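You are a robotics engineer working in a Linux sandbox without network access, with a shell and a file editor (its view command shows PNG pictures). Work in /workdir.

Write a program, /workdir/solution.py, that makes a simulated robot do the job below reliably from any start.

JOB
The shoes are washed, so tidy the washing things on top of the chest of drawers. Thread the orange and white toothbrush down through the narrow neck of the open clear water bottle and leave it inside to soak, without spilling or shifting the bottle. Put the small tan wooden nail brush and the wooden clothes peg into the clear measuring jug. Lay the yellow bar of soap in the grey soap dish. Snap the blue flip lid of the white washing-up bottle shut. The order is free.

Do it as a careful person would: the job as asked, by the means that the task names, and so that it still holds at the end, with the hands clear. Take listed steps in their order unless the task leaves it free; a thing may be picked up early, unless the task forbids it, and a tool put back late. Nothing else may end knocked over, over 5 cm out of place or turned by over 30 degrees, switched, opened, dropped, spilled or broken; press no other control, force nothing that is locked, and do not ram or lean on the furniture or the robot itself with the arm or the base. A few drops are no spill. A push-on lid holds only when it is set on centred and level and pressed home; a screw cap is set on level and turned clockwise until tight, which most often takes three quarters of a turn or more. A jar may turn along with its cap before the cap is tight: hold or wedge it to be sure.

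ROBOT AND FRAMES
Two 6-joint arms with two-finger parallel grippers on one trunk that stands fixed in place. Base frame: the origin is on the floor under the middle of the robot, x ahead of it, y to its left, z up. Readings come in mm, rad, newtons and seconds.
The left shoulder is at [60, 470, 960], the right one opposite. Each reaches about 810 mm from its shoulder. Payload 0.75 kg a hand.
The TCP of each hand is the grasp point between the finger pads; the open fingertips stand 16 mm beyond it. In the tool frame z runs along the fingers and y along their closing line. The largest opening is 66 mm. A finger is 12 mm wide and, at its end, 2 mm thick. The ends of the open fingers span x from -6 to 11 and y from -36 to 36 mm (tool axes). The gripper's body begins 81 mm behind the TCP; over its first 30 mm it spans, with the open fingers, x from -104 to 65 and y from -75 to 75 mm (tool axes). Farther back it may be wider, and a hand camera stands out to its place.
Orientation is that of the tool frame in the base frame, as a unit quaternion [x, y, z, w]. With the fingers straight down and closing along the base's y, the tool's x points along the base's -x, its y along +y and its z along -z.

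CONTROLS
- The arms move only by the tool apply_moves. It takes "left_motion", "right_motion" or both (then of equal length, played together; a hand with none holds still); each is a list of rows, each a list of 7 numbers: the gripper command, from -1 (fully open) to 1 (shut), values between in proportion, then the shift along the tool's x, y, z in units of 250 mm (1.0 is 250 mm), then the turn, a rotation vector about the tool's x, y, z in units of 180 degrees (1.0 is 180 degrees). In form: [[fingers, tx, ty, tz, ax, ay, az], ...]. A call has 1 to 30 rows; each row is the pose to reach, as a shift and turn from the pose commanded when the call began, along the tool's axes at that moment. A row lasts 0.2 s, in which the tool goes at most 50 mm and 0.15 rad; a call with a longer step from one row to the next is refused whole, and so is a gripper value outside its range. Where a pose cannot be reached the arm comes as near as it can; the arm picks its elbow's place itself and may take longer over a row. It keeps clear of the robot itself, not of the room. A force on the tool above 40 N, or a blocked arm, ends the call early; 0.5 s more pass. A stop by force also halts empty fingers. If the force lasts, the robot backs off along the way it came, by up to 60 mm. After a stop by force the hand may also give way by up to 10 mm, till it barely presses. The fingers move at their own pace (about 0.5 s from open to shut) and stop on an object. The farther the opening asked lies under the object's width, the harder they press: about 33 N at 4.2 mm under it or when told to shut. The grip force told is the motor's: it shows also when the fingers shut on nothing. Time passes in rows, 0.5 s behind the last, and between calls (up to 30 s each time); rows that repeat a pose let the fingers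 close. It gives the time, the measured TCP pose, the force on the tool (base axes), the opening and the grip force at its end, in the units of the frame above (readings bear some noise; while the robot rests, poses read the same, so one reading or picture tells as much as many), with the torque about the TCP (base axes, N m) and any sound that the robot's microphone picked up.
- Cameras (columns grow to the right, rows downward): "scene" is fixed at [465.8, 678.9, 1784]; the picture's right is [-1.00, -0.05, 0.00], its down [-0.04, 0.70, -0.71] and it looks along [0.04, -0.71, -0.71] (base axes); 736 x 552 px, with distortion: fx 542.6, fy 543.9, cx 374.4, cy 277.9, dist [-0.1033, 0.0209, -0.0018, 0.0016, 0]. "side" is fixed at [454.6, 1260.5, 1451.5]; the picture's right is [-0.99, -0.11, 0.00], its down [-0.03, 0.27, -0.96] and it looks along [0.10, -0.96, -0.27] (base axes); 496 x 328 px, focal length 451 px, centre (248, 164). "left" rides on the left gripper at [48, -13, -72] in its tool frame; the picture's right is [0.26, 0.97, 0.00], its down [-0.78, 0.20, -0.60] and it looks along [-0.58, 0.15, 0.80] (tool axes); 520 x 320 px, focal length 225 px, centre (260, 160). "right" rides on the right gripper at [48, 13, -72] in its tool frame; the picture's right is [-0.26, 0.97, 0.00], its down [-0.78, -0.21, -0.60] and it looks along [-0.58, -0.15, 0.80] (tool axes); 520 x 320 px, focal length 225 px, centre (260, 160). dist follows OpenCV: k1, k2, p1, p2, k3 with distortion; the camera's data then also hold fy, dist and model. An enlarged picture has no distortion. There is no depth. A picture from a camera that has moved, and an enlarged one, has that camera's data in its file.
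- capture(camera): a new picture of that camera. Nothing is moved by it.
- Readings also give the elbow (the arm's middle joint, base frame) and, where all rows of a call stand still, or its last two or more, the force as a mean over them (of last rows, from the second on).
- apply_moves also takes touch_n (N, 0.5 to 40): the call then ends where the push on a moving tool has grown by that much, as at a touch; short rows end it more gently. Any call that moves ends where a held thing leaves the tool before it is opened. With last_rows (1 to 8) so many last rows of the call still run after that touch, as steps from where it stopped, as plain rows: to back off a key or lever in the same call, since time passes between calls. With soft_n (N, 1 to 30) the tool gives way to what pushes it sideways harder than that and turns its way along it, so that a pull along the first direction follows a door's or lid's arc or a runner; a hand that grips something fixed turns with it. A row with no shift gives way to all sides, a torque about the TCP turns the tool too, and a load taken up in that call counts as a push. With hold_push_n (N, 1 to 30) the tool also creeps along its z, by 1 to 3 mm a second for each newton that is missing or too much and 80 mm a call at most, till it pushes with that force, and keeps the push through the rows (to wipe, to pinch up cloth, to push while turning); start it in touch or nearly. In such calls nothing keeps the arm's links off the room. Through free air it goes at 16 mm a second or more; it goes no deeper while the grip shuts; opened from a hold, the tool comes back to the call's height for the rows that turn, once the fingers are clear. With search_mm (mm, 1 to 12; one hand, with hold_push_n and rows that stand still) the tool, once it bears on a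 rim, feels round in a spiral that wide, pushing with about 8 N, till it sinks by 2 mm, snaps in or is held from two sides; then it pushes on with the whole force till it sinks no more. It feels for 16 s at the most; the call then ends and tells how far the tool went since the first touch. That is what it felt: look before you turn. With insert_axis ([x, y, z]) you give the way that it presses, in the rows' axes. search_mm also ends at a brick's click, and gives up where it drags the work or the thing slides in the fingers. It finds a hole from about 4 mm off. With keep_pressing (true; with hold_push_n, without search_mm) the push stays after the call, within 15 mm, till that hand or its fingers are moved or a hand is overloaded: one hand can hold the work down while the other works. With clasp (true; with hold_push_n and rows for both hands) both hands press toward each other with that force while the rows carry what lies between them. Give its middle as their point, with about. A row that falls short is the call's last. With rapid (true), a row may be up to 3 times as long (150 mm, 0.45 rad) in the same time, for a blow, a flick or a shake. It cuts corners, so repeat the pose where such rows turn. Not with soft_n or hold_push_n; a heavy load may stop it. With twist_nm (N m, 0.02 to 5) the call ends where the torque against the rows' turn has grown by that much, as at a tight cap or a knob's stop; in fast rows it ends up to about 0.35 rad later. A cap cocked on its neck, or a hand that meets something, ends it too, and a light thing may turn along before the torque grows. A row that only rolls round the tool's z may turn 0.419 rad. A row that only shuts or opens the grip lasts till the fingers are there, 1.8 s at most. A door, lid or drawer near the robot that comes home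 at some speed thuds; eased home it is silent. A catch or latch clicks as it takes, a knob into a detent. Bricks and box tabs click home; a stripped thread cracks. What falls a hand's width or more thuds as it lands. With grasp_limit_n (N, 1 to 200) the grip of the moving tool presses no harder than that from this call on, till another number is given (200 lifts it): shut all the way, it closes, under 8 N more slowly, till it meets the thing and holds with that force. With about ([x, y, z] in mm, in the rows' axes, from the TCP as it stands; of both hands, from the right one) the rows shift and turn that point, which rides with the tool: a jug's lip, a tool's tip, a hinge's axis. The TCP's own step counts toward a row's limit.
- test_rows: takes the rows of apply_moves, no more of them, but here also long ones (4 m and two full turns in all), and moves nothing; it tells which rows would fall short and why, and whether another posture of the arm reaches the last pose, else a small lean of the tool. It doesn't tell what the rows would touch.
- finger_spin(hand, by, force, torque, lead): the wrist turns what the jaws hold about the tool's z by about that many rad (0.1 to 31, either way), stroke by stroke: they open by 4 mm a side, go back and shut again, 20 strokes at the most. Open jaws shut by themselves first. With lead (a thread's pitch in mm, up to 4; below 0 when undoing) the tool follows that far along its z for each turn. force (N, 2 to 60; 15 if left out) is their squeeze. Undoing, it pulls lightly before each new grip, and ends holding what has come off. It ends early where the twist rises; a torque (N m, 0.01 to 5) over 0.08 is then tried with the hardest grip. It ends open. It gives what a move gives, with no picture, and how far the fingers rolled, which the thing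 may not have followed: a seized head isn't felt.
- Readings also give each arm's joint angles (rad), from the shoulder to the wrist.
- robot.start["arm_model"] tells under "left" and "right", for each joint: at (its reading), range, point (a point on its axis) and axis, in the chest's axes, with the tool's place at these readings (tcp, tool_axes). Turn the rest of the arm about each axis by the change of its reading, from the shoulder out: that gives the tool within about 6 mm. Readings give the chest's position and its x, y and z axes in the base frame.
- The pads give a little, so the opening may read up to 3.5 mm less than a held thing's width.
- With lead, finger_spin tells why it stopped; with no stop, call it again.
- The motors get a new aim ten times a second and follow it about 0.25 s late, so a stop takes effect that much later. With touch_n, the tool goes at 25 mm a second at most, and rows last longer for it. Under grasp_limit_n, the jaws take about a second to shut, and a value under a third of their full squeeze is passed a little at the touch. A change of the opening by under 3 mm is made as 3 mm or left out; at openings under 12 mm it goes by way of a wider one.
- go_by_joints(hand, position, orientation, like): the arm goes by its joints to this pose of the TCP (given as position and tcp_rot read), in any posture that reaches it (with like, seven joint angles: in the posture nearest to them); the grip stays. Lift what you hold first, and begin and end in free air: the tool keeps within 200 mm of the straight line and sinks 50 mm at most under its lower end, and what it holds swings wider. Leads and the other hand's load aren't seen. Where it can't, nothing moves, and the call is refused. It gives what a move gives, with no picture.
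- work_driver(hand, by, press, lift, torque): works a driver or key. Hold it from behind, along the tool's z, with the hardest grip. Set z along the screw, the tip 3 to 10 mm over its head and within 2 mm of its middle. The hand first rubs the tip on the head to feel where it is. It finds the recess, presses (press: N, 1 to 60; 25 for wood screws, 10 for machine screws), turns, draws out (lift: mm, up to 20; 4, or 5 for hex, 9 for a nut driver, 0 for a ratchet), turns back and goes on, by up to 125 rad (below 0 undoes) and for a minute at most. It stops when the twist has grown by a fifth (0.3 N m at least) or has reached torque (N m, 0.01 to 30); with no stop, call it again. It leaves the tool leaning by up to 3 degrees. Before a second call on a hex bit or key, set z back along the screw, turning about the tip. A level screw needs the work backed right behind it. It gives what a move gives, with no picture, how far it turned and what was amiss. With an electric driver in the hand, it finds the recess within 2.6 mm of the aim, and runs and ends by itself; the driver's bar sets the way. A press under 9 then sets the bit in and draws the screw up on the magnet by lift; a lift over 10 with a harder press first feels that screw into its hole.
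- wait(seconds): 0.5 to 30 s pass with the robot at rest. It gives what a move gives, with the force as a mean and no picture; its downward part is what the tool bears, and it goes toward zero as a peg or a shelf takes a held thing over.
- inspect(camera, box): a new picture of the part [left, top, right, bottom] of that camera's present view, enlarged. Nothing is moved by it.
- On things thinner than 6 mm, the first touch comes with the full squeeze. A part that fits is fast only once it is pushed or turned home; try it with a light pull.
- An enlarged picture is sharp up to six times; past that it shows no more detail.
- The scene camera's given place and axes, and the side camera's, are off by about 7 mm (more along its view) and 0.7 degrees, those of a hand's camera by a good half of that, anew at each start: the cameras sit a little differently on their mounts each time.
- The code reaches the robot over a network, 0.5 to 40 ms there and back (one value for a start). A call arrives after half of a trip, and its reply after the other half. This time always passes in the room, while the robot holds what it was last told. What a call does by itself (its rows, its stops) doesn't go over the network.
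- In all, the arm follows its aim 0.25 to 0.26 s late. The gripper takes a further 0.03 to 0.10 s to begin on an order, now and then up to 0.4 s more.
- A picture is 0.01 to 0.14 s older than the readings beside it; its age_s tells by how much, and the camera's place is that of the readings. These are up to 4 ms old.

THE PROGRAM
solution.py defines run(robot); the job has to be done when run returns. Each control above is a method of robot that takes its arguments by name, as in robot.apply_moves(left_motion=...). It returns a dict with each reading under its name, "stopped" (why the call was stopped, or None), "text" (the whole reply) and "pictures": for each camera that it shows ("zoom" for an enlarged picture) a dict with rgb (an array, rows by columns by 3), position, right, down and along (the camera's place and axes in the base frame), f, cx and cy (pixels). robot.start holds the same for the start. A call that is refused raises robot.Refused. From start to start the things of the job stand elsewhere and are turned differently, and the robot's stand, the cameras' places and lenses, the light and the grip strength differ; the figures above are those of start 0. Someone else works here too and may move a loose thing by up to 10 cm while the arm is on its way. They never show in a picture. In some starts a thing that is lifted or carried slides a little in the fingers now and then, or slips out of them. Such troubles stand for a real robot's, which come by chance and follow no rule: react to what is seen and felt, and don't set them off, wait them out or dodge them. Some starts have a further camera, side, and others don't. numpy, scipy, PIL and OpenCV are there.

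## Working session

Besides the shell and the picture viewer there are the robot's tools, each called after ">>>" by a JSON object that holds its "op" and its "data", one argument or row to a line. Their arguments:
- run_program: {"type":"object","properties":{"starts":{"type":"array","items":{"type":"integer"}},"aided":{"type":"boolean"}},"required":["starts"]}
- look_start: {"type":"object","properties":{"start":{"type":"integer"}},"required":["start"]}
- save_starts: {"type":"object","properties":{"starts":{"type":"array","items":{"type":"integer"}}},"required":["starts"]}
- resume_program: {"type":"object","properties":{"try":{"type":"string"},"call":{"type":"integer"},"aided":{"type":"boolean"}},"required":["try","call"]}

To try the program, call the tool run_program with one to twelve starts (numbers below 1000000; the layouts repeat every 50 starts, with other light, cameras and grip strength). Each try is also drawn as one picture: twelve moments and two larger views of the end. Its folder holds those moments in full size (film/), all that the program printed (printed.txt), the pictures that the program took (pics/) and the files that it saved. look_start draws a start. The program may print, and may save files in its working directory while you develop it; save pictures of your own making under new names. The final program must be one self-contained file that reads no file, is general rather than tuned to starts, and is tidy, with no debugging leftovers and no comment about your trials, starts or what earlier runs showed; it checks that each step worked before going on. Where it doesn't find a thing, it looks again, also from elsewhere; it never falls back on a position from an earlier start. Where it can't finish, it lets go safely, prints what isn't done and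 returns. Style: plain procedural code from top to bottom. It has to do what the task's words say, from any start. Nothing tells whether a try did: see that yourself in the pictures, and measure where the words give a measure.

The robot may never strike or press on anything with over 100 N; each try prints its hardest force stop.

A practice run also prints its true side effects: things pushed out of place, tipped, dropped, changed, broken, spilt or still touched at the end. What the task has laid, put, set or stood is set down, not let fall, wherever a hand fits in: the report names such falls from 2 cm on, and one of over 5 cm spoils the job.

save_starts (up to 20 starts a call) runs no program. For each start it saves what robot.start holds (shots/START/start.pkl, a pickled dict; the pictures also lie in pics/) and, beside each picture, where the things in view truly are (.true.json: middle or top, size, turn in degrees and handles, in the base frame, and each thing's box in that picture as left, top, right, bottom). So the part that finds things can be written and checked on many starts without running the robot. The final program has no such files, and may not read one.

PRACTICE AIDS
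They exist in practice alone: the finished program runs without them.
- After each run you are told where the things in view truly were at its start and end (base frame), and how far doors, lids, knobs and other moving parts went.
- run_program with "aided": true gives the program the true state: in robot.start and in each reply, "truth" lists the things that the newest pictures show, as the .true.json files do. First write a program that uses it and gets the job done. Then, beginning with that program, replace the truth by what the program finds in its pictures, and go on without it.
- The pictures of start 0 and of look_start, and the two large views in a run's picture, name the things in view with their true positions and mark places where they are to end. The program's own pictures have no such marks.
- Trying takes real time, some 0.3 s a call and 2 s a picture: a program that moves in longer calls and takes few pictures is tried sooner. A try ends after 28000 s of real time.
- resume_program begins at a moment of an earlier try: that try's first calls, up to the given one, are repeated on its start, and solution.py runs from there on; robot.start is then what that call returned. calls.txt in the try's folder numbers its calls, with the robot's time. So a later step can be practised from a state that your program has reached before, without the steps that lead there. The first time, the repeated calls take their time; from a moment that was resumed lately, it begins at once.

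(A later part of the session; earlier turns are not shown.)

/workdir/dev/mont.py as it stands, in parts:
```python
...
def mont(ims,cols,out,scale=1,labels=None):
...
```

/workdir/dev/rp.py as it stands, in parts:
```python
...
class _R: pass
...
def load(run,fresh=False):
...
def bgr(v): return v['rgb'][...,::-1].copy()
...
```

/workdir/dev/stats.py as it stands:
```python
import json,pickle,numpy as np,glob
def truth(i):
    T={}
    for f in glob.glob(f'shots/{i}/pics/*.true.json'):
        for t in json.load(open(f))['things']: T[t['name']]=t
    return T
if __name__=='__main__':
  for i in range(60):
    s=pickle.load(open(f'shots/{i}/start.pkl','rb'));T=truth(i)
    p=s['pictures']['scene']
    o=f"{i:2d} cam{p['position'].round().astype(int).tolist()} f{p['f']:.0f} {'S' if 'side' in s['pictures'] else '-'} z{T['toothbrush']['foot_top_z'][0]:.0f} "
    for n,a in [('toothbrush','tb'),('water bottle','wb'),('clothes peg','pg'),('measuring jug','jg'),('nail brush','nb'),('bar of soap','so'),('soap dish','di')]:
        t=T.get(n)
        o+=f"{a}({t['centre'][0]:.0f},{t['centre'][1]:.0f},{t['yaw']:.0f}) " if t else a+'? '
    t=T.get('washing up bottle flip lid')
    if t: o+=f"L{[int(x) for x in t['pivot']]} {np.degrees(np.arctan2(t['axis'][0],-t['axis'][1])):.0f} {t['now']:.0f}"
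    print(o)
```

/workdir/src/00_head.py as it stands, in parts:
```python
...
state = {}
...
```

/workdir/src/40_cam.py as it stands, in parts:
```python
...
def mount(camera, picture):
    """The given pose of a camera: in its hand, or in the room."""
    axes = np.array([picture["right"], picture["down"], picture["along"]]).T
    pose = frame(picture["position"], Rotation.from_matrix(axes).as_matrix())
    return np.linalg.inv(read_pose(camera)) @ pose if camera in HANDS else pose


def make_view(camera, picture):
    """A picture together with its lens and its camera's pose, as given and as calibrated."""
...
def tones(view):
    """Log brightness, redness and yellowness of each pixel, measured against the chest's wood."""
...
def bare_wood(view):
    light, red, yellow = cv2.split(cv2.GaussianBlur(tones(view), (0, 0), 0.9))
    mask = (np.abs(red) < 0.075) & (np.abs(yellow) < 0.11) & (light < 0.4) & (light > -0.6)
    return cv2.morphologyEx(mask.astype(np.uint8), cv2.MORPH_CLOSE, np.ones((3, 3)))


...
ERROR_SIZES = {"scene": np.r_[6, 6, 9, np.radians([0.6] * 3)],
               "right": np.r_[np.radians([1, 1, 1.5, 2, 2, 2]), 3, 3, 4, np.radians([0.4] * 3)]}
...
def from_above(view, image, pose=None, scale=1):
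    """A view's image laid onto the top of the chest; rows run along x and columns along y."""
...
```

```bash
cd /workdir && cat dev/mk.sh dev/wrap.py dev/t4.py dev/rp.py dev/cal.py dev/mont.py
```

```text
#!/bin/bash
# mk.sh [extra files] : dev build
cd /workdir; cat src/*.py "$@" dev/wrap.py > solution.py; python3 -c "import ast;ast.parse(open('solution.py').read())"

# ================= DEV ONLY =================
import pickle as _pk, time as _tm, traceback as _tb
np.set_printoptions(precision=1,suppress=True,linewidth=200)
TRUTH={}
class _Rec:
    def __init__(s,r):
        s.r=r;s.start=r.start;s.Refused=r.Refused;s.n=0;s.log=[];s.note(r.start)
    def note(s,r):
        for t in r.get('truth',[]): TRUTH[t['name']]=t
    def __getattr__(s,k):
        def f(**kw):
            s.n+=1
            r=getattr(s.r,k)(**kw);s.note(r)
            ex={a:b for a,b in r.items() if not a.startswith(('left_','right_','chest','time','text','truth','pictures','stopped','taken')) and 'allow a turn' not in a and 'times;' not in a}
            if ex: print('   #',s.n,k,ex)
            s.log.append((s.n,k,{a:b for a,b in r.items() if a not in('pictures','text')}))
            return r
        return f
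VIEWS=[]
_mv=make_view
def make_view(camera,picture):
    v=_mv(camera,picture)
    if picture is not state['robot'].start['pictures'][camera]:
        v['n']=state['robot'].n
        VIEWS.append(dict({k:x for k,x in v.items() if k!='rgb'},truth=dict(TRUTH),things={k:x.copy() for k,x in state['things'].items()},tool={h:tool_pose(h) for h in HANDS},errors=dict(state['errors']),
            held={k:x for k,x in state.get('held',{}).items()},wood=dict(state['wood']),
            reading={a:b for a,b in state['reading'].items() if a not in('pictures','text')},by=[f.name for f in _tb.extract_stack()[-7:-1]]))
    return v
def D(*a): print(f"[{state['robot'].n} {state['reading']['time_s']:.0f}s]",*a)
def TP(n):
    t=TRUTH[n];return frame([*t['centre'][:2],t['foot_top_z'][0]],turn(2,np.radians(t['yaw'])))
_run=run
def run(robot):
    rec=_Rec(robot);t0=_tm.time()
    try: _run(rec)
    finally:
        _pk.dump(dict(views=VIEWS,log=rec.log,state={k:v for k,v in state.items() if k not in('robot','reading','grain','survey')}),open('dev.pkl','wb'))
        print('real %.0fs cpu %.0fs'%(_tm.time()-t0,_tm.process_time()))
        print(' '*1500)
def run(robot):
    begin(robot)
    for h in HANDS: D(h,read_pose(h)[:3,3]);park(h)
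    tiles=scene_tiles();map_grain(tiles)
    for h in HANDS:
        calibrate_arm(h);D(h,[round(m['misfit'],1) for m in state['matches']],np.degrees(state['errors'][h][:6]),state['errors'][h][6:9])
    T=state['things'];del T['unknown']
    for a,b in (('water bottle',)*2,('jug','measuring jug'),('dish','soap dish'),('soap','bar of soap'),('nail brush',)*2,('peg','clothes peg'),('toothbrush',)*2): T[a]=TP(b)
    T['jug']=T['jug']@frame([-15,0,0]);pv=np.array(TRUTH['washing up bottle flip lid']['pivot']);T['washing-up bottle']=frame([pv[0]+20,pv[1],TOP]);state['wall']=pv[0]+120
    for n,z,r in(('water bottle',190,40),('washing-up bottle',200,40),('jug',75,110),('dish',10,60),('soap',15,40),('nail brush',15,50),('peg',5,40),('toothbrush',8,80)):
        zoom('scene',T[n][:3,3]+[0,0,z],r)
    eye=lens('scene')['pose'][:3,3];h='left' if eye[1]<0 else 'right'
    P=np.array([400,SIDE[h]*250,1080.])
    for ax in(1,0,2):
        best=None
        for s in(1,-1):
          for a in range(0,360,15):
            d=s*unit(eye-P);u=unit(np.cross(d,UP));u=rotation(d*np.radians(a))@u
            R=np.roll(np.c_[d,u,np.cross(d,u)],ax,1);G=frame(P+R[:,2]*80,R);q=inverse(h,G)
            sc=min(slack(q)*100,clearance(h,q[None])[0]-20)
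            if best is None or sc>best[0]:best=(sc,G)
        if best[0]>0 and travel(h,best[1]):
            D('miss',tool_pose(h)[:3,3]-best[1][:3,3]);zoom('scene',P,160)
    park(h)
    def aim(h,X,dirs,dist):
        M=state['mounts'][h];best=None
        for d in dirs:
            d=unit(np.array(d,float))
            for a in range(0,360,20):
              for off in(-.5,-.25,0):
                u=rotation(d*np.radians(a))@unit(np.cross(d,[.01,0,1]));C=frame(X-d*dist,np.c_[u,np.cross(d,u),d]@turn(0,off))
                G=C@np.linalg.inv(M);q=inverse(h,G)
                if slack(q)>0:
                    sc=min(slack(q)*200,clearance(h,q[None])[0]-12)
                    if best is None or sc>best[0]:best=(sc,G)
        return best
    tb=T['toothbrush'];head=apply(tb,[78,0,8]);mouth=T['water bottle'][:3,3]+[0,0,208]
    for X,dirs,dist,rad in((head,[[0.1,0.1,-1]],150,25),(head,[s*tb[:3,1]-.5*UP for s in(1,-1)],170,25),(head,[-tb[:3,0]-.6*UP,tb[:3,0]-.6*UP],170,25),
            (apply(tb,[0,0,5]),[s*tb[:3,1]-.45*UP for s in(1,-1)],200,70),(mouth,[[.3,.3,-1],[.4,.4,-1]],150,25),(mouth,[[1,.6,0],[1,1,0]],160,28),(pv,[[.2,1,0],[.4,1,0]],170,40),
            (apply(T['nail brush'],[0,0,15]),[s*T['nail brush'][:3,1]-.45*UP for s in(1,-1)],190,50),(apply(T['jug'],[0,0,70]),[[1,-.3,-.3],[1,-.7,-.3]],250,100)):
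        c=[(aim(h,X,dirs,dist),h) for h in HANDS];c=[(a[0],a[1],h) for a,h in c if a and a[0]>0]
        if not c: D('no view');continue
        _,G,h=max(c,key=lambda a:a[0]);park(other(h))
        if travel(h,G):
            e=tool_pose(h)[:3,3]-G[:3,3];settle(h,G);D('miss',e,tool_pose(h)[:3,3]-G[:3,3]);zoom(h,X,rad)
            ok=calibrate(snap(h));D(ok,[round(m['misfit'],1) for m in state['matches']][-1])
"offline replay helpers: from rp import *"
import sys,glob,pickle,os,time
os.environ['OMP_NUM_THREADS']='1';os.environ['OPENBLAS_NUM_THREADS']='1'
sys.path.insert(0,'/workdir/dev');os.chdir('/workdir')
for _f in sorted(glob.glob('/workdir/src/*.py')): exec(compile(open(_f).read(),_f,'exec'))
from mont import mont
from stats import truth
np.set_printoptions(precision=1,suppress=True,linewidth=200,legacy='1.25')
class _R: pass
def last(k=1): return sorted(glob.glob('runs/*'))[-k]
def load(run,fresh=False):
    if not run.startswith('runs'): run=glob.glob('runs/*'+run)[-1] if not os.path.exists('runs/'+run) else 'runs/'+run
    d=pickle.load(open(run+'/dev.pkl','rb'));state.clear();state.update(d['state'])
    pics=[p for p in sorted(glob.glob(run+'/pics/*.png'),key=lambda p:int(os.path.basename(p).split('_')[0])) if not os.path.basename(p).startswith('000')]
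    V=d['views']
    for v,p in zip(V,pics): v['rgb']=cv2.imread(p)[...,::-1].copy();v['file']=p
    r=_R();r.start=pickle.load(open('shots/0/start.pkl','rb'));state['robot']=r;state['reading']=V[-1]['reading'];state['log']=d['log']
    state['grain']={}
    if fresh: state.update(errors={c:0*s for c,s in ERROR_SIZES.items()},matches=[],wood={})
    for v in V: placed(v)
    return V
def bgr(v): return v['rgb'][...,::-1].copy()
def dots(im,v,P,c=(0,255,0),r=1):
    for u in project(v,np.reshape(P,(-1,3))):
        if np.abs(u).max()<5000: cv2.circle(im,(int(u[0]*8),int(u[1]*8)),int(r*8),c,-1,cv2.LINE_AA,3)
    return im
from rp import *
for run in sys.argv[1:]:
    V=load(run,True)
    tiles=[v for v in V if 'scene_tiles' in v['by'] and v['n']<16];map_grain(tiles);ims=[]
    for v in V:
        if 'calibrate_arm' in v['by']:
            placed(v);known=sum(m['camera']==v['camera'] for m in state['matches'])
            p=lock_on_grain(v,3);m=match_grain(v,p)
            if m: print(v['camera'],len(m['rays']),np.degrees(rotation_vector(m['pose'][:3,:3]@v['given'][:3,:3].T)),(m['pose']-v['given'])[:3,3],end=' ')
            print(calibrate(v),[round(m['misfit'],1) for m in state['matches']])
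            im=bgr(v);im[grain(v)[...,1]>0,1]+=50;ims.append(im)
    print({k:np.r_[np.degrees(e[:-6]),e[-6:-3],np.degrees(e[-3:])] for k,e in state['errors'].items()})
    ims.append(cv2.resize(np.uint8(np.clip(128+1500*state['grain']['fine'][0],0,255)),(520,265),interpolation=cv2.INTER_AREA))
    mont(ims,4,'v/a.png',.8)
import sys,cv2,numpy as np
def mont(ims,cols,out,scale=1,labels=None):
    ims=[cv2.imread(i) if isinstance(i,str) else i for i in ims]
    ims=[cv2.resize(i,None,fx=scale,fy=scale,interpolation=cv2.INTER_AREA if scale<1 else cv2.INTER_CUBIC) for i in ims]
    h=max(i.shape[0] for i in ims);w=max(i.shape[1] for i in ims)
    rows=(len(ims)+cols-1)//cols
    M=np.zeros((rows*h,cols*w,3),np.uint8)
    for k,i in enumerate(ims):
        if i.ndim==2: i=cv2.cvtColor(i,cv2.COLOR_GRAY2BGR)
        i=i.copy()
        if labels: cv2.putText(i,str(labels[k]),(3,14),0,0.5,(0,255,255),1)
        M[k//cols*h:k//cols*h+i.shape[0],k%cols*w:k%cols*w+i.shape[1]]=i
    cv2.imwrite(out,M)
if __name__=='__main__':
    mont(sys.argv[4:],int(sys.argv[2]),sys.argv[1],float(sys.argv[3]),[s.split('/')[-1] for s in sys.argv[4:]])
```

```bash
cd /workdir && time python3 dev/cal.py 008_start35; cat runs/008_start35/printed.txt | head -40
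```

```text
right 241 [2.4 1.4 0.1] [ 19.  -24.9   2.7] True [0.2]
right 300 [ 0.5 -0.5 -1.3] [10.4 -8.7  2.2] True [1.5, 1.3]
right 238 [ 0.9  0.3 -1.2] [ 12.8 -13.5   0.4] True [0.9, 1.2]
False [0.9, 1.2]
False [0.9, 1.2]
right 207 [ 0.8  0.6 -0. ] [ 12.1 -10.3   7.2] True [3.6, 2.9, 3.2]
left 184 [ 4.8 -1.8 -2.8] [ 12.5 -17.7  -8.7] True [3.8, 2.8, 3.4, 0.1]
left 245 [ 4.7 -1.6 -2. ] [ 14.6 -16.9   3.4] True [4.0, 3.3, 3.3, 2.0, 2.0]
left 135 [ 3.9 -4.3 -3.2] [ 16.2 -21.8   3.2] True [0.1, 0.1, 0.6, 0.7, 0.5]
left 157 [ 3.3 -5.7 -5.3] [  4.7 -23.1  -2.5] True [0.1, 0.1, 0.8, 0.9, 0.9, 0.9]
left 240 [ 3.7 -4.6 -4.4] [ 18.5 -10.1  -5.1] False [0.1, 0.1, 0.8, 0.9, 0.9, 0.9]
left 171 [ 5.1 -1.2 -2.5] [ 12.5 -25.4  -8.4] False [0.1, 0.1, 0.8, 0.9, 0.9, 0.9]
{'scene': array([-5.2,  1. ,  6. , -0. , -0.8,  0. ]), 'right': array([ 0.6,  0. , -0.5,  0.8,  0.4,  1. , -4.1, -2.9,  6.6,  0.3,  0.2,  0.3]), 'left': array([-1. , -0.1,  0.3,  4.9,  0.3,  3.1, -0.8,  1.3,  7.8, -0.4,  0.2,  0.3])}
[2 2s] right [ 300.4 -470.  1158.1]
[3 4s] left [ 300.2  469.6 1157.6]
[25 47s] right [np.float64(3.6), np.float64(2.9), np.float64(3.2)] [ 2.3  2.2 -2.3  0.8  0.8  2.1] [-9.3  2.7 30.1]
[40 86s] left [np.float64(0.1), np.float64(0.1), np.float64(0.8), np.float64(0.9), np.float64(0.9), np.float64(0.9)] [-1.  -0.1  0.3  4.9  0.3  3.1] [-0.8  1.3  7.8]
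[49 89s] miss [-1.6  1.4 -1.6]
[51 92s] miss [ 0.9 -1.5 -0.7]
[53 97s] miss [ 0.3  0.5 -1. ]
[55 100s] no view
[58 109s] miss [0.  1.2 0.8] [-0.2  0.2  0.1]
[60 109s] False 0.9
[65 125s] miss [-0.4 -1.5 -1.3] [ 0.7  0.2 -0.8]
[67 125s] False 0.9
[72 134s] miss [ 0.8  1.  -0.3] [-0.9 -0.6  0.6]
[74 134s] False 0.9
[80 147s] miss [2.9 0.4 0.3] [ 1.   1.1 -2.6]
[82 147s] True 3.1
[84 155s] miss [-0.7  1.5 -1.4] [ 0.4 -0.2 -0.8]
[86 155s] False 3.1
[88 159s] miss [-0.7  1.6  2. ] [-0.1 -0.2  0.9]
[90 159s] False 3.1
[92 170s] miss [ 0.3 -0.4 -0.2] [ 0.3 -0.4 -0.2]
[94 170s] True 1.3
[96 176s] miss [-1.5 -0.6 -1.7] [-0.4  0.1 -0.3]
[98 176s] False 1.3
real 174s cpu 22s
                                                                                                                                                                                                                                                                                                                                                                                                                                                                                                                                                                                                                                                                                                                                                                                                                                                                                                                                                                                                                                                                                                                                                                                                                                                                                                                                                                                                                                                                                                                                                            
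real	0m31.829s
user	0m31.946s
sys	0m0.616s
```

View /workdir/v/a.png

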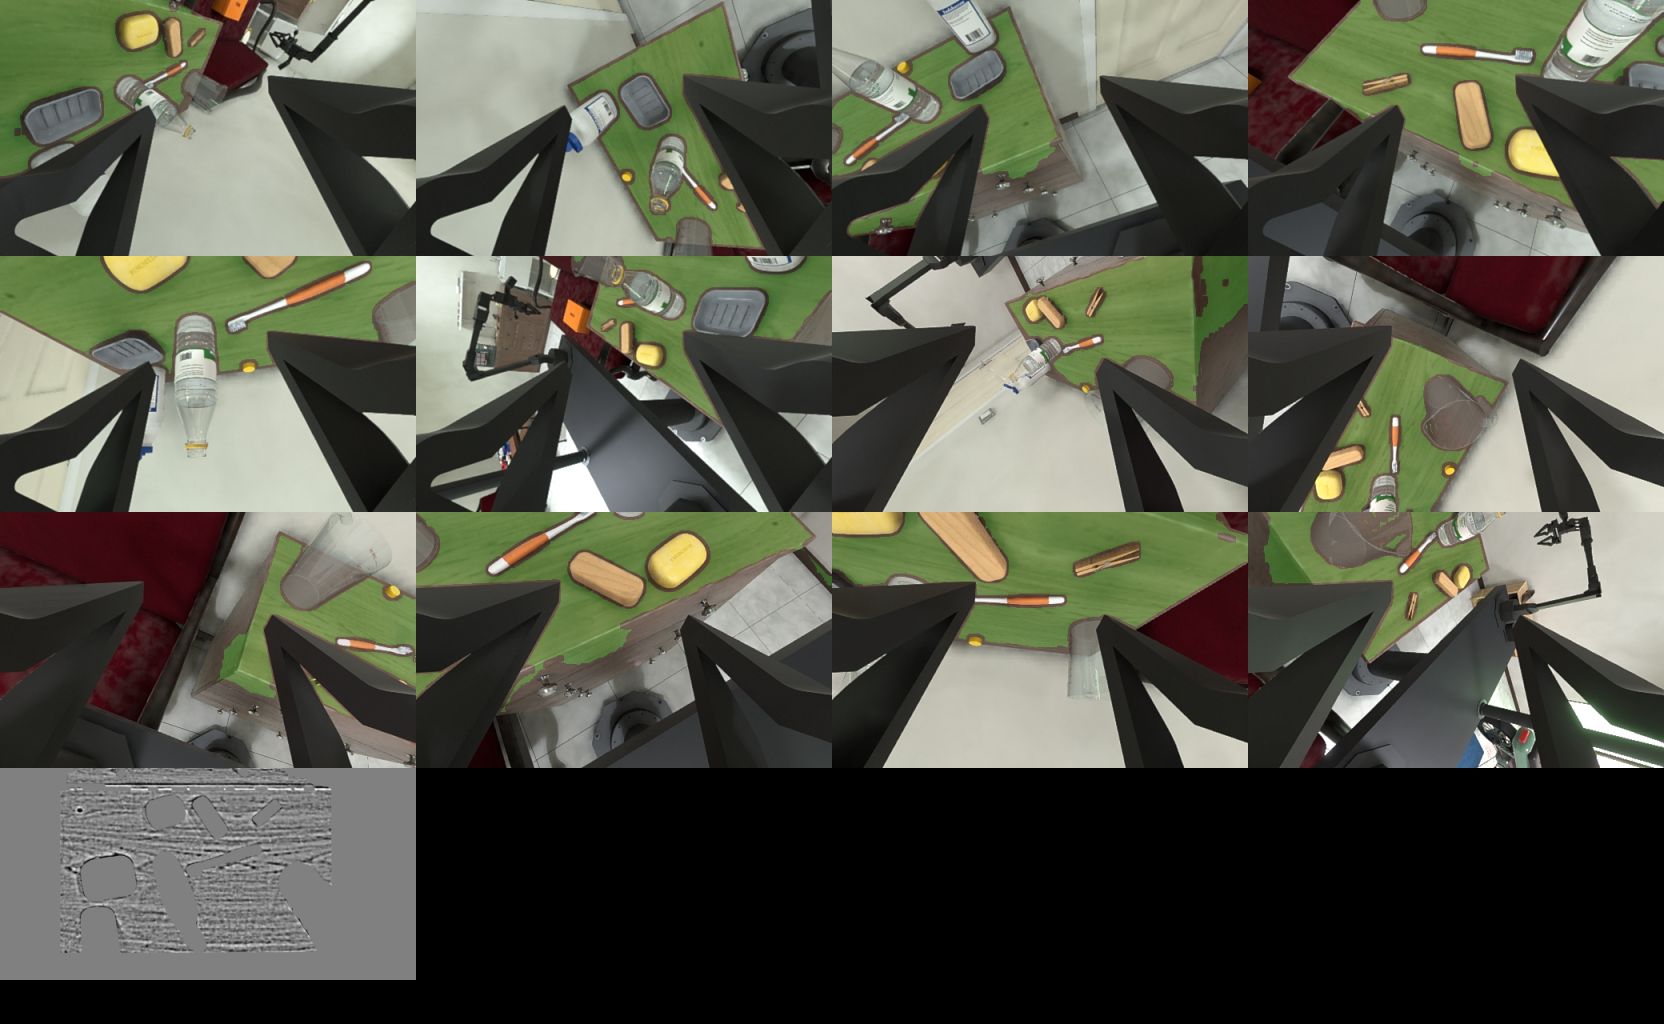

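```bash
cd /workdir && cat > /tmp/t.py <<'E'
import sys;sys.path.insert(0,'/workdir/dev')
from rp import *
for i in range(60):
    s=pickle.load(open(f'shots/{i}/start.pkl','rb'))
    if i<12 or i==35: print(i,{c:(round(p['f'],1),p['rgb'].shape[:2],p.get('model'),p.get('dist'),p.get('age_s')) for c,p in s['pictures'].items() if c!='side'})
V=load('008_start35',True)
tiles=[v for v in V if 'scene_tiles' in v['by'] and v['n']<16]
m=np.max([from_above(t,bare_wood(t).astype(np.float32),t['given']) for t in tiles],0)
px,py=m.mean(1),m.mean(0)
print(np.nonzero(px>.1)[0][[0,-1]]+280,np.nonzero(py>.1)[0][[0,-1]]-560, tiles[0]['given'][:3,3],len(tiles))
mont([bgr(t) for t in tiles],3,'v/a.png',.6)
E
python3 /tmp/t.py
```

```text
0 {'scene': (542.6, (552, 736), 'radial', array([-0.1,  0. , -0. ,  0. ,  0. ]), 0.039), 'right': (225.4, (320, 520), None, None, 0.044), 'left': (225.4, (320, 520), None, None, 0.027)}
1 {'scene': (613.2, (552, 736), 'radial', array([-0.1,  0. , -0. ,  0. ,  0. ]), 0.044), 'right': (225.4, (320, 520), None, None, 0.036), 'left': (225.4, (320, 520), None, None, 0.024)}
2 {'scene': (612.9, (552, 736), 'radial', array([-0.1,  0. , -0. ,  0. ,  0. ]), 0.117), 'right': (225.4, (320, 520), None, None, 0.111), 'left': (225.4, (320, 520), None, None, 0.116)}
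3 {'scene': (608.4, (552, 736), 'radial', array([-0.1,  0. , -0. ,  0. ,  0. ]), 0.042), 'right': (225.4, (320, 520), None, None, 0.025), 'left': (225.4, (320, 520), None, None, 0.039)}
4 {'scene': (590.0, (552, 736), 'radial', array([-0.1,  0. , -0. ,  0. ,  0. ]), 0.029), 'right': (225.4, (320, 520), None, None, 0.03), 'left': (225.4, (320, 520), None, None, 0.051)}
5 {'scene': (564.1, (552, 736), 'radial', array([-0.1,  0. , -0. ,  0. ,  0. ]), 0.119), 'right': (225.4, (320, 520), None, None, 0.119), 'left': (225.4, (320, 520), None, None, 0.092)}
6 {'scene': (572.1, (552, 736), 'radial', array([-0.1,  0. , -0. ,  0. ,  0. ]), 0.083), 'right': (225.4, (320, 520), None, None, 0.067), 'left': (225.4, (320, 520), None, None, 0.097)}
7 {'scene': (624.9, (552, 736), 'radial', array([-0.1,  0. , -0. ,  0. ,  0. ]), 0.028), 'right': (225.4, (320, 520), None, None, 0.028), 'left': (225.4, (320, 520), None, None, 0.034)}
8 {'scene': (583.6, (552, 736), 'radial', array([-0.1,  0. , -0. ,  0. ,  0. ]), 0.025), 'right': (225.4, (320, 520), None, None, 0.038), 'left': (225.4, (320, 520), None, None, 0.04)}
9 {'scene': (524.5, (552, 736), 'radial', array([-0.1,  0. , -0. ,  0. ,  0. ]), 0.034), 'right': (225.4, (320, 520), None, None, 0.023), 'left': (225.4, (320, 520), None, None, 0.029)}
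10 {'scene': (435.4, (552, 736), 'radial', array([-0.1,  0. , -0. ,  0. ,  0. ]), 0.057), 'right': (225.4, (320, 520), None, None, 0.05), 'left': (225.4, (320, 520), None, None, 0.048)}
11 {'scene': (599.6, (552, 736), 'radial', array([-0.1,  0. , -0. ,  0. ,  0. ]), 0.082), 'right': (225.4, (320, 520), None, None, 0.052), 'left': (225.4, (320, 520), None, None, 0.041)}
35 {'scene': (576.2, (552, 736), 'radial', array([-0.1,  0. , -0. ,  0. ,  0. ]), 0.03), 'right': (225.4, (320, 520), None, None, 0.051), 'left': (225.4, (320, 520), None, None, 0.051)}
[280 754] [-410  288] [-129.1 -377.6 1769.7] 6
```

```bash
cd /workdir && cat >> dev/rp.py <<'E'
def shot(i):
    "state from a saved start; gives the undistorted whole scene view"
    r=_R();r.start=pickle.load(open(f'shots/{i}/start.pkl','rb'));state.clear()
    state.update(robot=r,reading=r.start,errors={c:0*s for c,s in ERROR_SIZES.items()},wood={},grain={},matches=[],things={})
    state['mounts']={c:mount(c,r.start['pictures'][c]) for c in ERROR_SIZES}
    p=r.start['pictures']['scene'];v=make_view('scene',p)
    K=v['K'].copy();K[1,1]=p['fy'];v['rgb']=cv2.undistort(v['rgb'],K,np.array(p['dist']),None,v['K']);return v
E
cat > /tmp/t.py <<'E'
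import sys;sys.path.insert(0,'/workdir/dev')
from rp import *
ims=[]
for i in range(50):
    t=shot(i)
    m=from_above(t,bare_wood(t).astype(np.float32),t['given'])
    px,py=m.mean(1),m[90:].mean(0)
    a,b=np.nonzero(px>.1)[0][[0,-1]]+280,np.nonzero(py>.15)[0][[0,-1]]-560
    print(i,a,b,b[1]-b[0],t['given'][:3,3].round(),end=' | ' if i%2==0 else '\n')
    if i<24:
        im=from_above(t,bgr(t),t['given']);im[m>.5,1]+=50;ims.append(im)
mont(ims,4,'v/a.png',.35)
E
python3 /tmp/t.py
```

```text
0 [368 784] [-345  380] 725 [ 466.  679. 1784.] | 1 [280 768] [-379  295] 674 [-208. -501. 1599.]
2 [280 732] [-301  353] 654 [ -85. -537. 1672.] | 3 [322 743] [-292  416] 708 [ 404. -679. 1737.]
4 [280 700] [-261  282] 543 [-208. -525. 1558.] | 5 [323 736] [-352  356] 708 [ 245.  657. 1744.]
6 [328 740] [-487  265] 752 [ 283.  553. 1883.] | 7 [362 785] [-342  364] 706 [ 580. -580. 1840.]
8 [280 708] [-401  289] 690 [-252. -470. 1591.] | 9 [324 742] [-402  353] 755 [ 397.  586. 1831.]
10 [308 723] [-380  315] 695 [ 119.  573. 1773.] | 11 [280 705] [-297  285] 582 [ -86. -555. 1648.]
12 [314 731] [-389  382] 771 [ 436.  852. 2065.] | 13 [321 742] [-293  431] 724 [ 405.  610. 1814.]
14 [280 725] [-299  308] 607 [ -35.  549. 1697.] | 15 [291 732] [-295  387] 682 [  94. -606. 1728.]
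16 [293 746] [-385  320] 705 [  56. -424. 1849.] | 17 [320 733] [-408  323] 731 [ 370.  538. 1872.]
18 [307 740] [-390  310] 700 [ 112. -474. 1845.] | Traceback (most recent call last):
  File "/tmp/t.py", line 8, in <module>
    a,b=np.nonzero(px>.1)[0][[0,-1]]+280,np.nonzero(py>.15)[0][[0,-1]]-560
        ~~~~~~~~~~~~~~~~~~~~^^^^^^^^
IndexError: index 0 is out of bounds for axis 0 with size 0
```

```bash
cd /workdir && cat > /tmp/t.py <<'E'
import sys;sys.path.insert(0,'/workdir/dev')
from rp import *
ims=[]
for i in range(24):
    t=shot(i)
    m=from_above(t,bare_wood(t).astype(np.float32),t['given'])
    im=from_above(t,bgr(t),t['given']);im[m>.5,1]+=50;ims.append(im)
    print(i,np.round(state['wood'].get('scene',0),2).tolist(),end=' ')
mont(ims,4,'v/a.png',.35,range(24))
E
python3 /tmp/t.py | sed 's/\(\.[0-9][0-9]\)[0-9]*/\1/g'
```

```text
0 [4.23, 0.28, 0.27] 1 [4.28, 0.23, 0.15] 2 [4.42, 0.25, 0.18] 3 [4.46, 0.25, 0.25] 4 [4.55, 0.27, 0.21] 5 [4.28, 0.23, 0.20] 6 [4.17, 0.25, 0.18] 7 [4.36, 0.25, 0.17] 8 [4.42, 0.23, 0.18] 9 [4.17, 0.23, 0.18] 10 [4.26, 0.28, 0.21] 11 [4.44, 0.25, 0.20] 12 [4.17, 0.40, 0.28] 13 [4.26, 0.28, 0.20] 14 [4.40, 0.31, 0.25] 15 [4.38, 0.28, 0.21] 16 [4.32, 0.20, 0.15] 17 [4.11, 0.23, 0.17] 18 [4.38, 0.31, 0.23] 19 0 20 [4.09, 0.23, 0.18] 21 [4.42, 0.21, 0.15] 22 [4.19, 0.25, 0.18] 23 [4.32, 0.34, 0.28] 
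```

View /workdir/v/a.png

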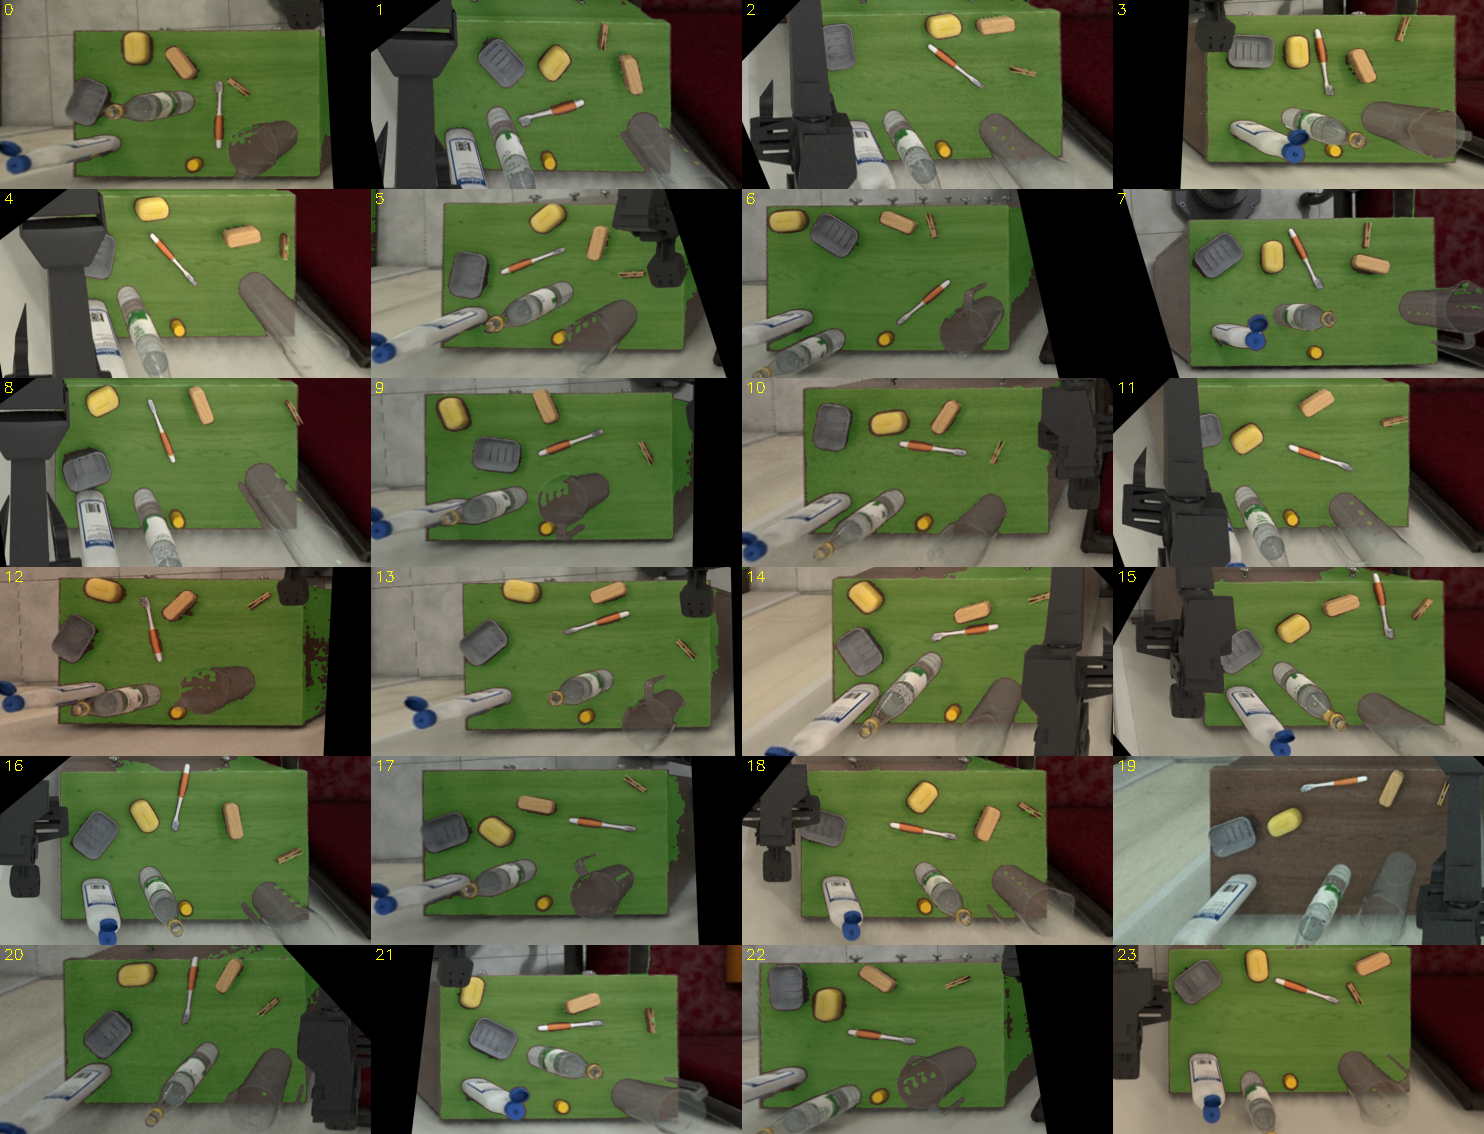

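```bash
cd /workdir && cat > /tmp/t.py <<'E'
import sys;sys.path.insert(0,'/workdir/dev')
from rp import *
np.set_printoptions(precision=3)
V=load('008_start35',True)
for v in V:
    state['wood']={};tones(v)
    r=v['rgb'].astype(float)
    print(v['n'],v['camera'],v['by'][-2:],state['wood'].get(v['camera']),'mean',r.mean().round(), 'finger',r[300:315,75:90].mean((0,1)).round() if 'snap' in v['by'] else '')
E
python3 /tmp/t.py
```

```text
5 scene ['scene_tiles', 'enlarge'] [4.81  0.216 0.153] mean 78.0 finger 
6 scene ['scene_tiles', 'enlarge'] [4.816 0.218 0.148] mean 74.0 finger 
7 scene ['scene_tiles', 'enlarge'] [4.348 0.233 0.156] mean 100.0 finger 
8 scene ['scene_tiles', 'enlarge'] [4.684 0.23  0.157] mean 92.0 finger 
9 scene ['scene_tiles', 'enlarge'] [4.153 0.22  0.149] mean 116.0 finger 
10 scene ['scene_tiles', 'enlarge'] [4.337 0.242 0.151] mean 96.0 finger 
12 right ['calibrate_arm', 'snap'] [4.405 0.21  0.177] mean 107.0 finger [165. 170. 157.]
14 right ['calibrate_arm', 'snap'] [4.51  0.209 0.176] mean 106.0 finger [186. 193. 179.]
16 right ['calibrate_arm', 'snap'] [4.522 0.202 0.167] mean 99.0 finger [35.  7.  9.]
18 right ['calibrate_arm', 'snap'] [4.579 0.209 0.174] mean 79.0 finger [67. 71. 73.]
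21 right ['calibrate_arm', 'snap'] [4.562 0.2   0.174] mean 115.0 finger [208. 216. 205.]
24 right ['calibrate_arm', 'snap'] [4.55  0.194 0.165] mean 95.0 finger [90. 67. 65.]
27 left ['calibrate_arm', 'snap'] [4.562 0.244 0.168] mean 116.0 finger [197. 198. 182.]
29 left ['calibrate_arm', 'snap'] [4.585 0.238 0.166] mean 97.0 finger [113.  88.  72.]
31 left ['calibrate_arm', 'snap'] [4.647 0.228 0.16 ] mean 70.0 finger [36. 36. 33.]
33 left ['calibrate_arm', 'snap'] [4.535 0.239 0.168] mean 80.0 finger [25.  2.  3.]
36 left ['calibrate_arm', 'snap'] [4.544 0.234 0.162] mean 96.0 finger [198. 198. 184.]
39 left ['calibrate_arm', 'snap'] [4.596 0.239 0.163] mean 103.0 finger [63. 26. 30.]
41 scene ['zoom', 'enlarge'] [4.358 0.231 0.156] mean 98.0 finger 
42 scene ['zoom', 'enlarge'] [4.063 0.221 0.161] mean 123.0 finger 
43 scene ['zoom', 'enlarge'] [4.611 0.227 0.157] mean 91.0 finger 
44 scene ['zoom', 'enlarge'] [4.471 0.228 0.142] mean 92.0 finger 
45 scene ['zoom', 'enlarge'] [4.425 0.243 0.162] mean 89.0 finger 
46 scene ['zoom', 'enlarge'] [4.469 0.24  0.157] mean 93.0 finger 
47 scene ['zoom', 'enlarge'] [4.61  0.24  0.154] mean 92.0 finger 
48 scene ['zoom', 'enlarge'] [4.522 0.239 0.157] mean 93.0 finger 
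50 scene ['zoom', 'enlarge'] [4.444 0.231 0.152] mean 61.0 finger 
52 scene ['zoom', 'enlarge'] [4.438 0.23  0.152] mean 60.0 finger 
54 scene ['zoom', 'enlarge'] [4.445 0.232 0.152] mean 61.0 finger 
59 right ['zoom', 'enlarge'] [4.793 0.174 0.156] mean 136.0 finger 
60 right ['run', 'snap'] [4.438 0.187 0.173] mean 108.0 finger [168. 172. 158.]
66 left ['zoom', 'enlarge'] [4.8   0.214 0.148] mean 132.0 finger 
67 left ['run', 'snap'] [4.425 0.228 0.169] mean 83.0 finger [198. 196. 186.]
73 left ['zoom', 'enlarge'] [4.826 0.2   0.159] mean 139.0 finger 
74 left ['run', 'snap'] [4.66  0.206 0.152] mean 124.0 finger [226. 226. 211.]
81 right ['zoom', 'enlarge'] [4.774 0.208 0.182] mean 119.0 finger 
82 right ['run', 'snap'] [4.465 0.204 0.179] mean 112.0 finger [184. 186. 163.]
85 right ['zoom', 'enlarge'] None mean 160.0 finger 
86 right ['run', 'snap'] None mean 142.0 finger [182. 188. 174.]
89 right ['zoom', 'enlarge'] None mean 144.0 finger 
90 right ['run', 'snap'] None mean 134.0 finger [196. 203. 187.]
93 left ['zoom', 'enlarge'] [4.683 0.236 0.188] mean 127.0 finger 
94 left ['run', 'snap'] [4.51  0.224 0.166] mean 110.0 finger [205. 206. 192.]
97 left ['zoom', 'enlarge'] [4.726 0.204 0.148] mean 132.0 finger 
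98 left ['run', 'snap'] [4.662 0.221 0.155] mean 112.0 finger [222. 224. 208.]
```

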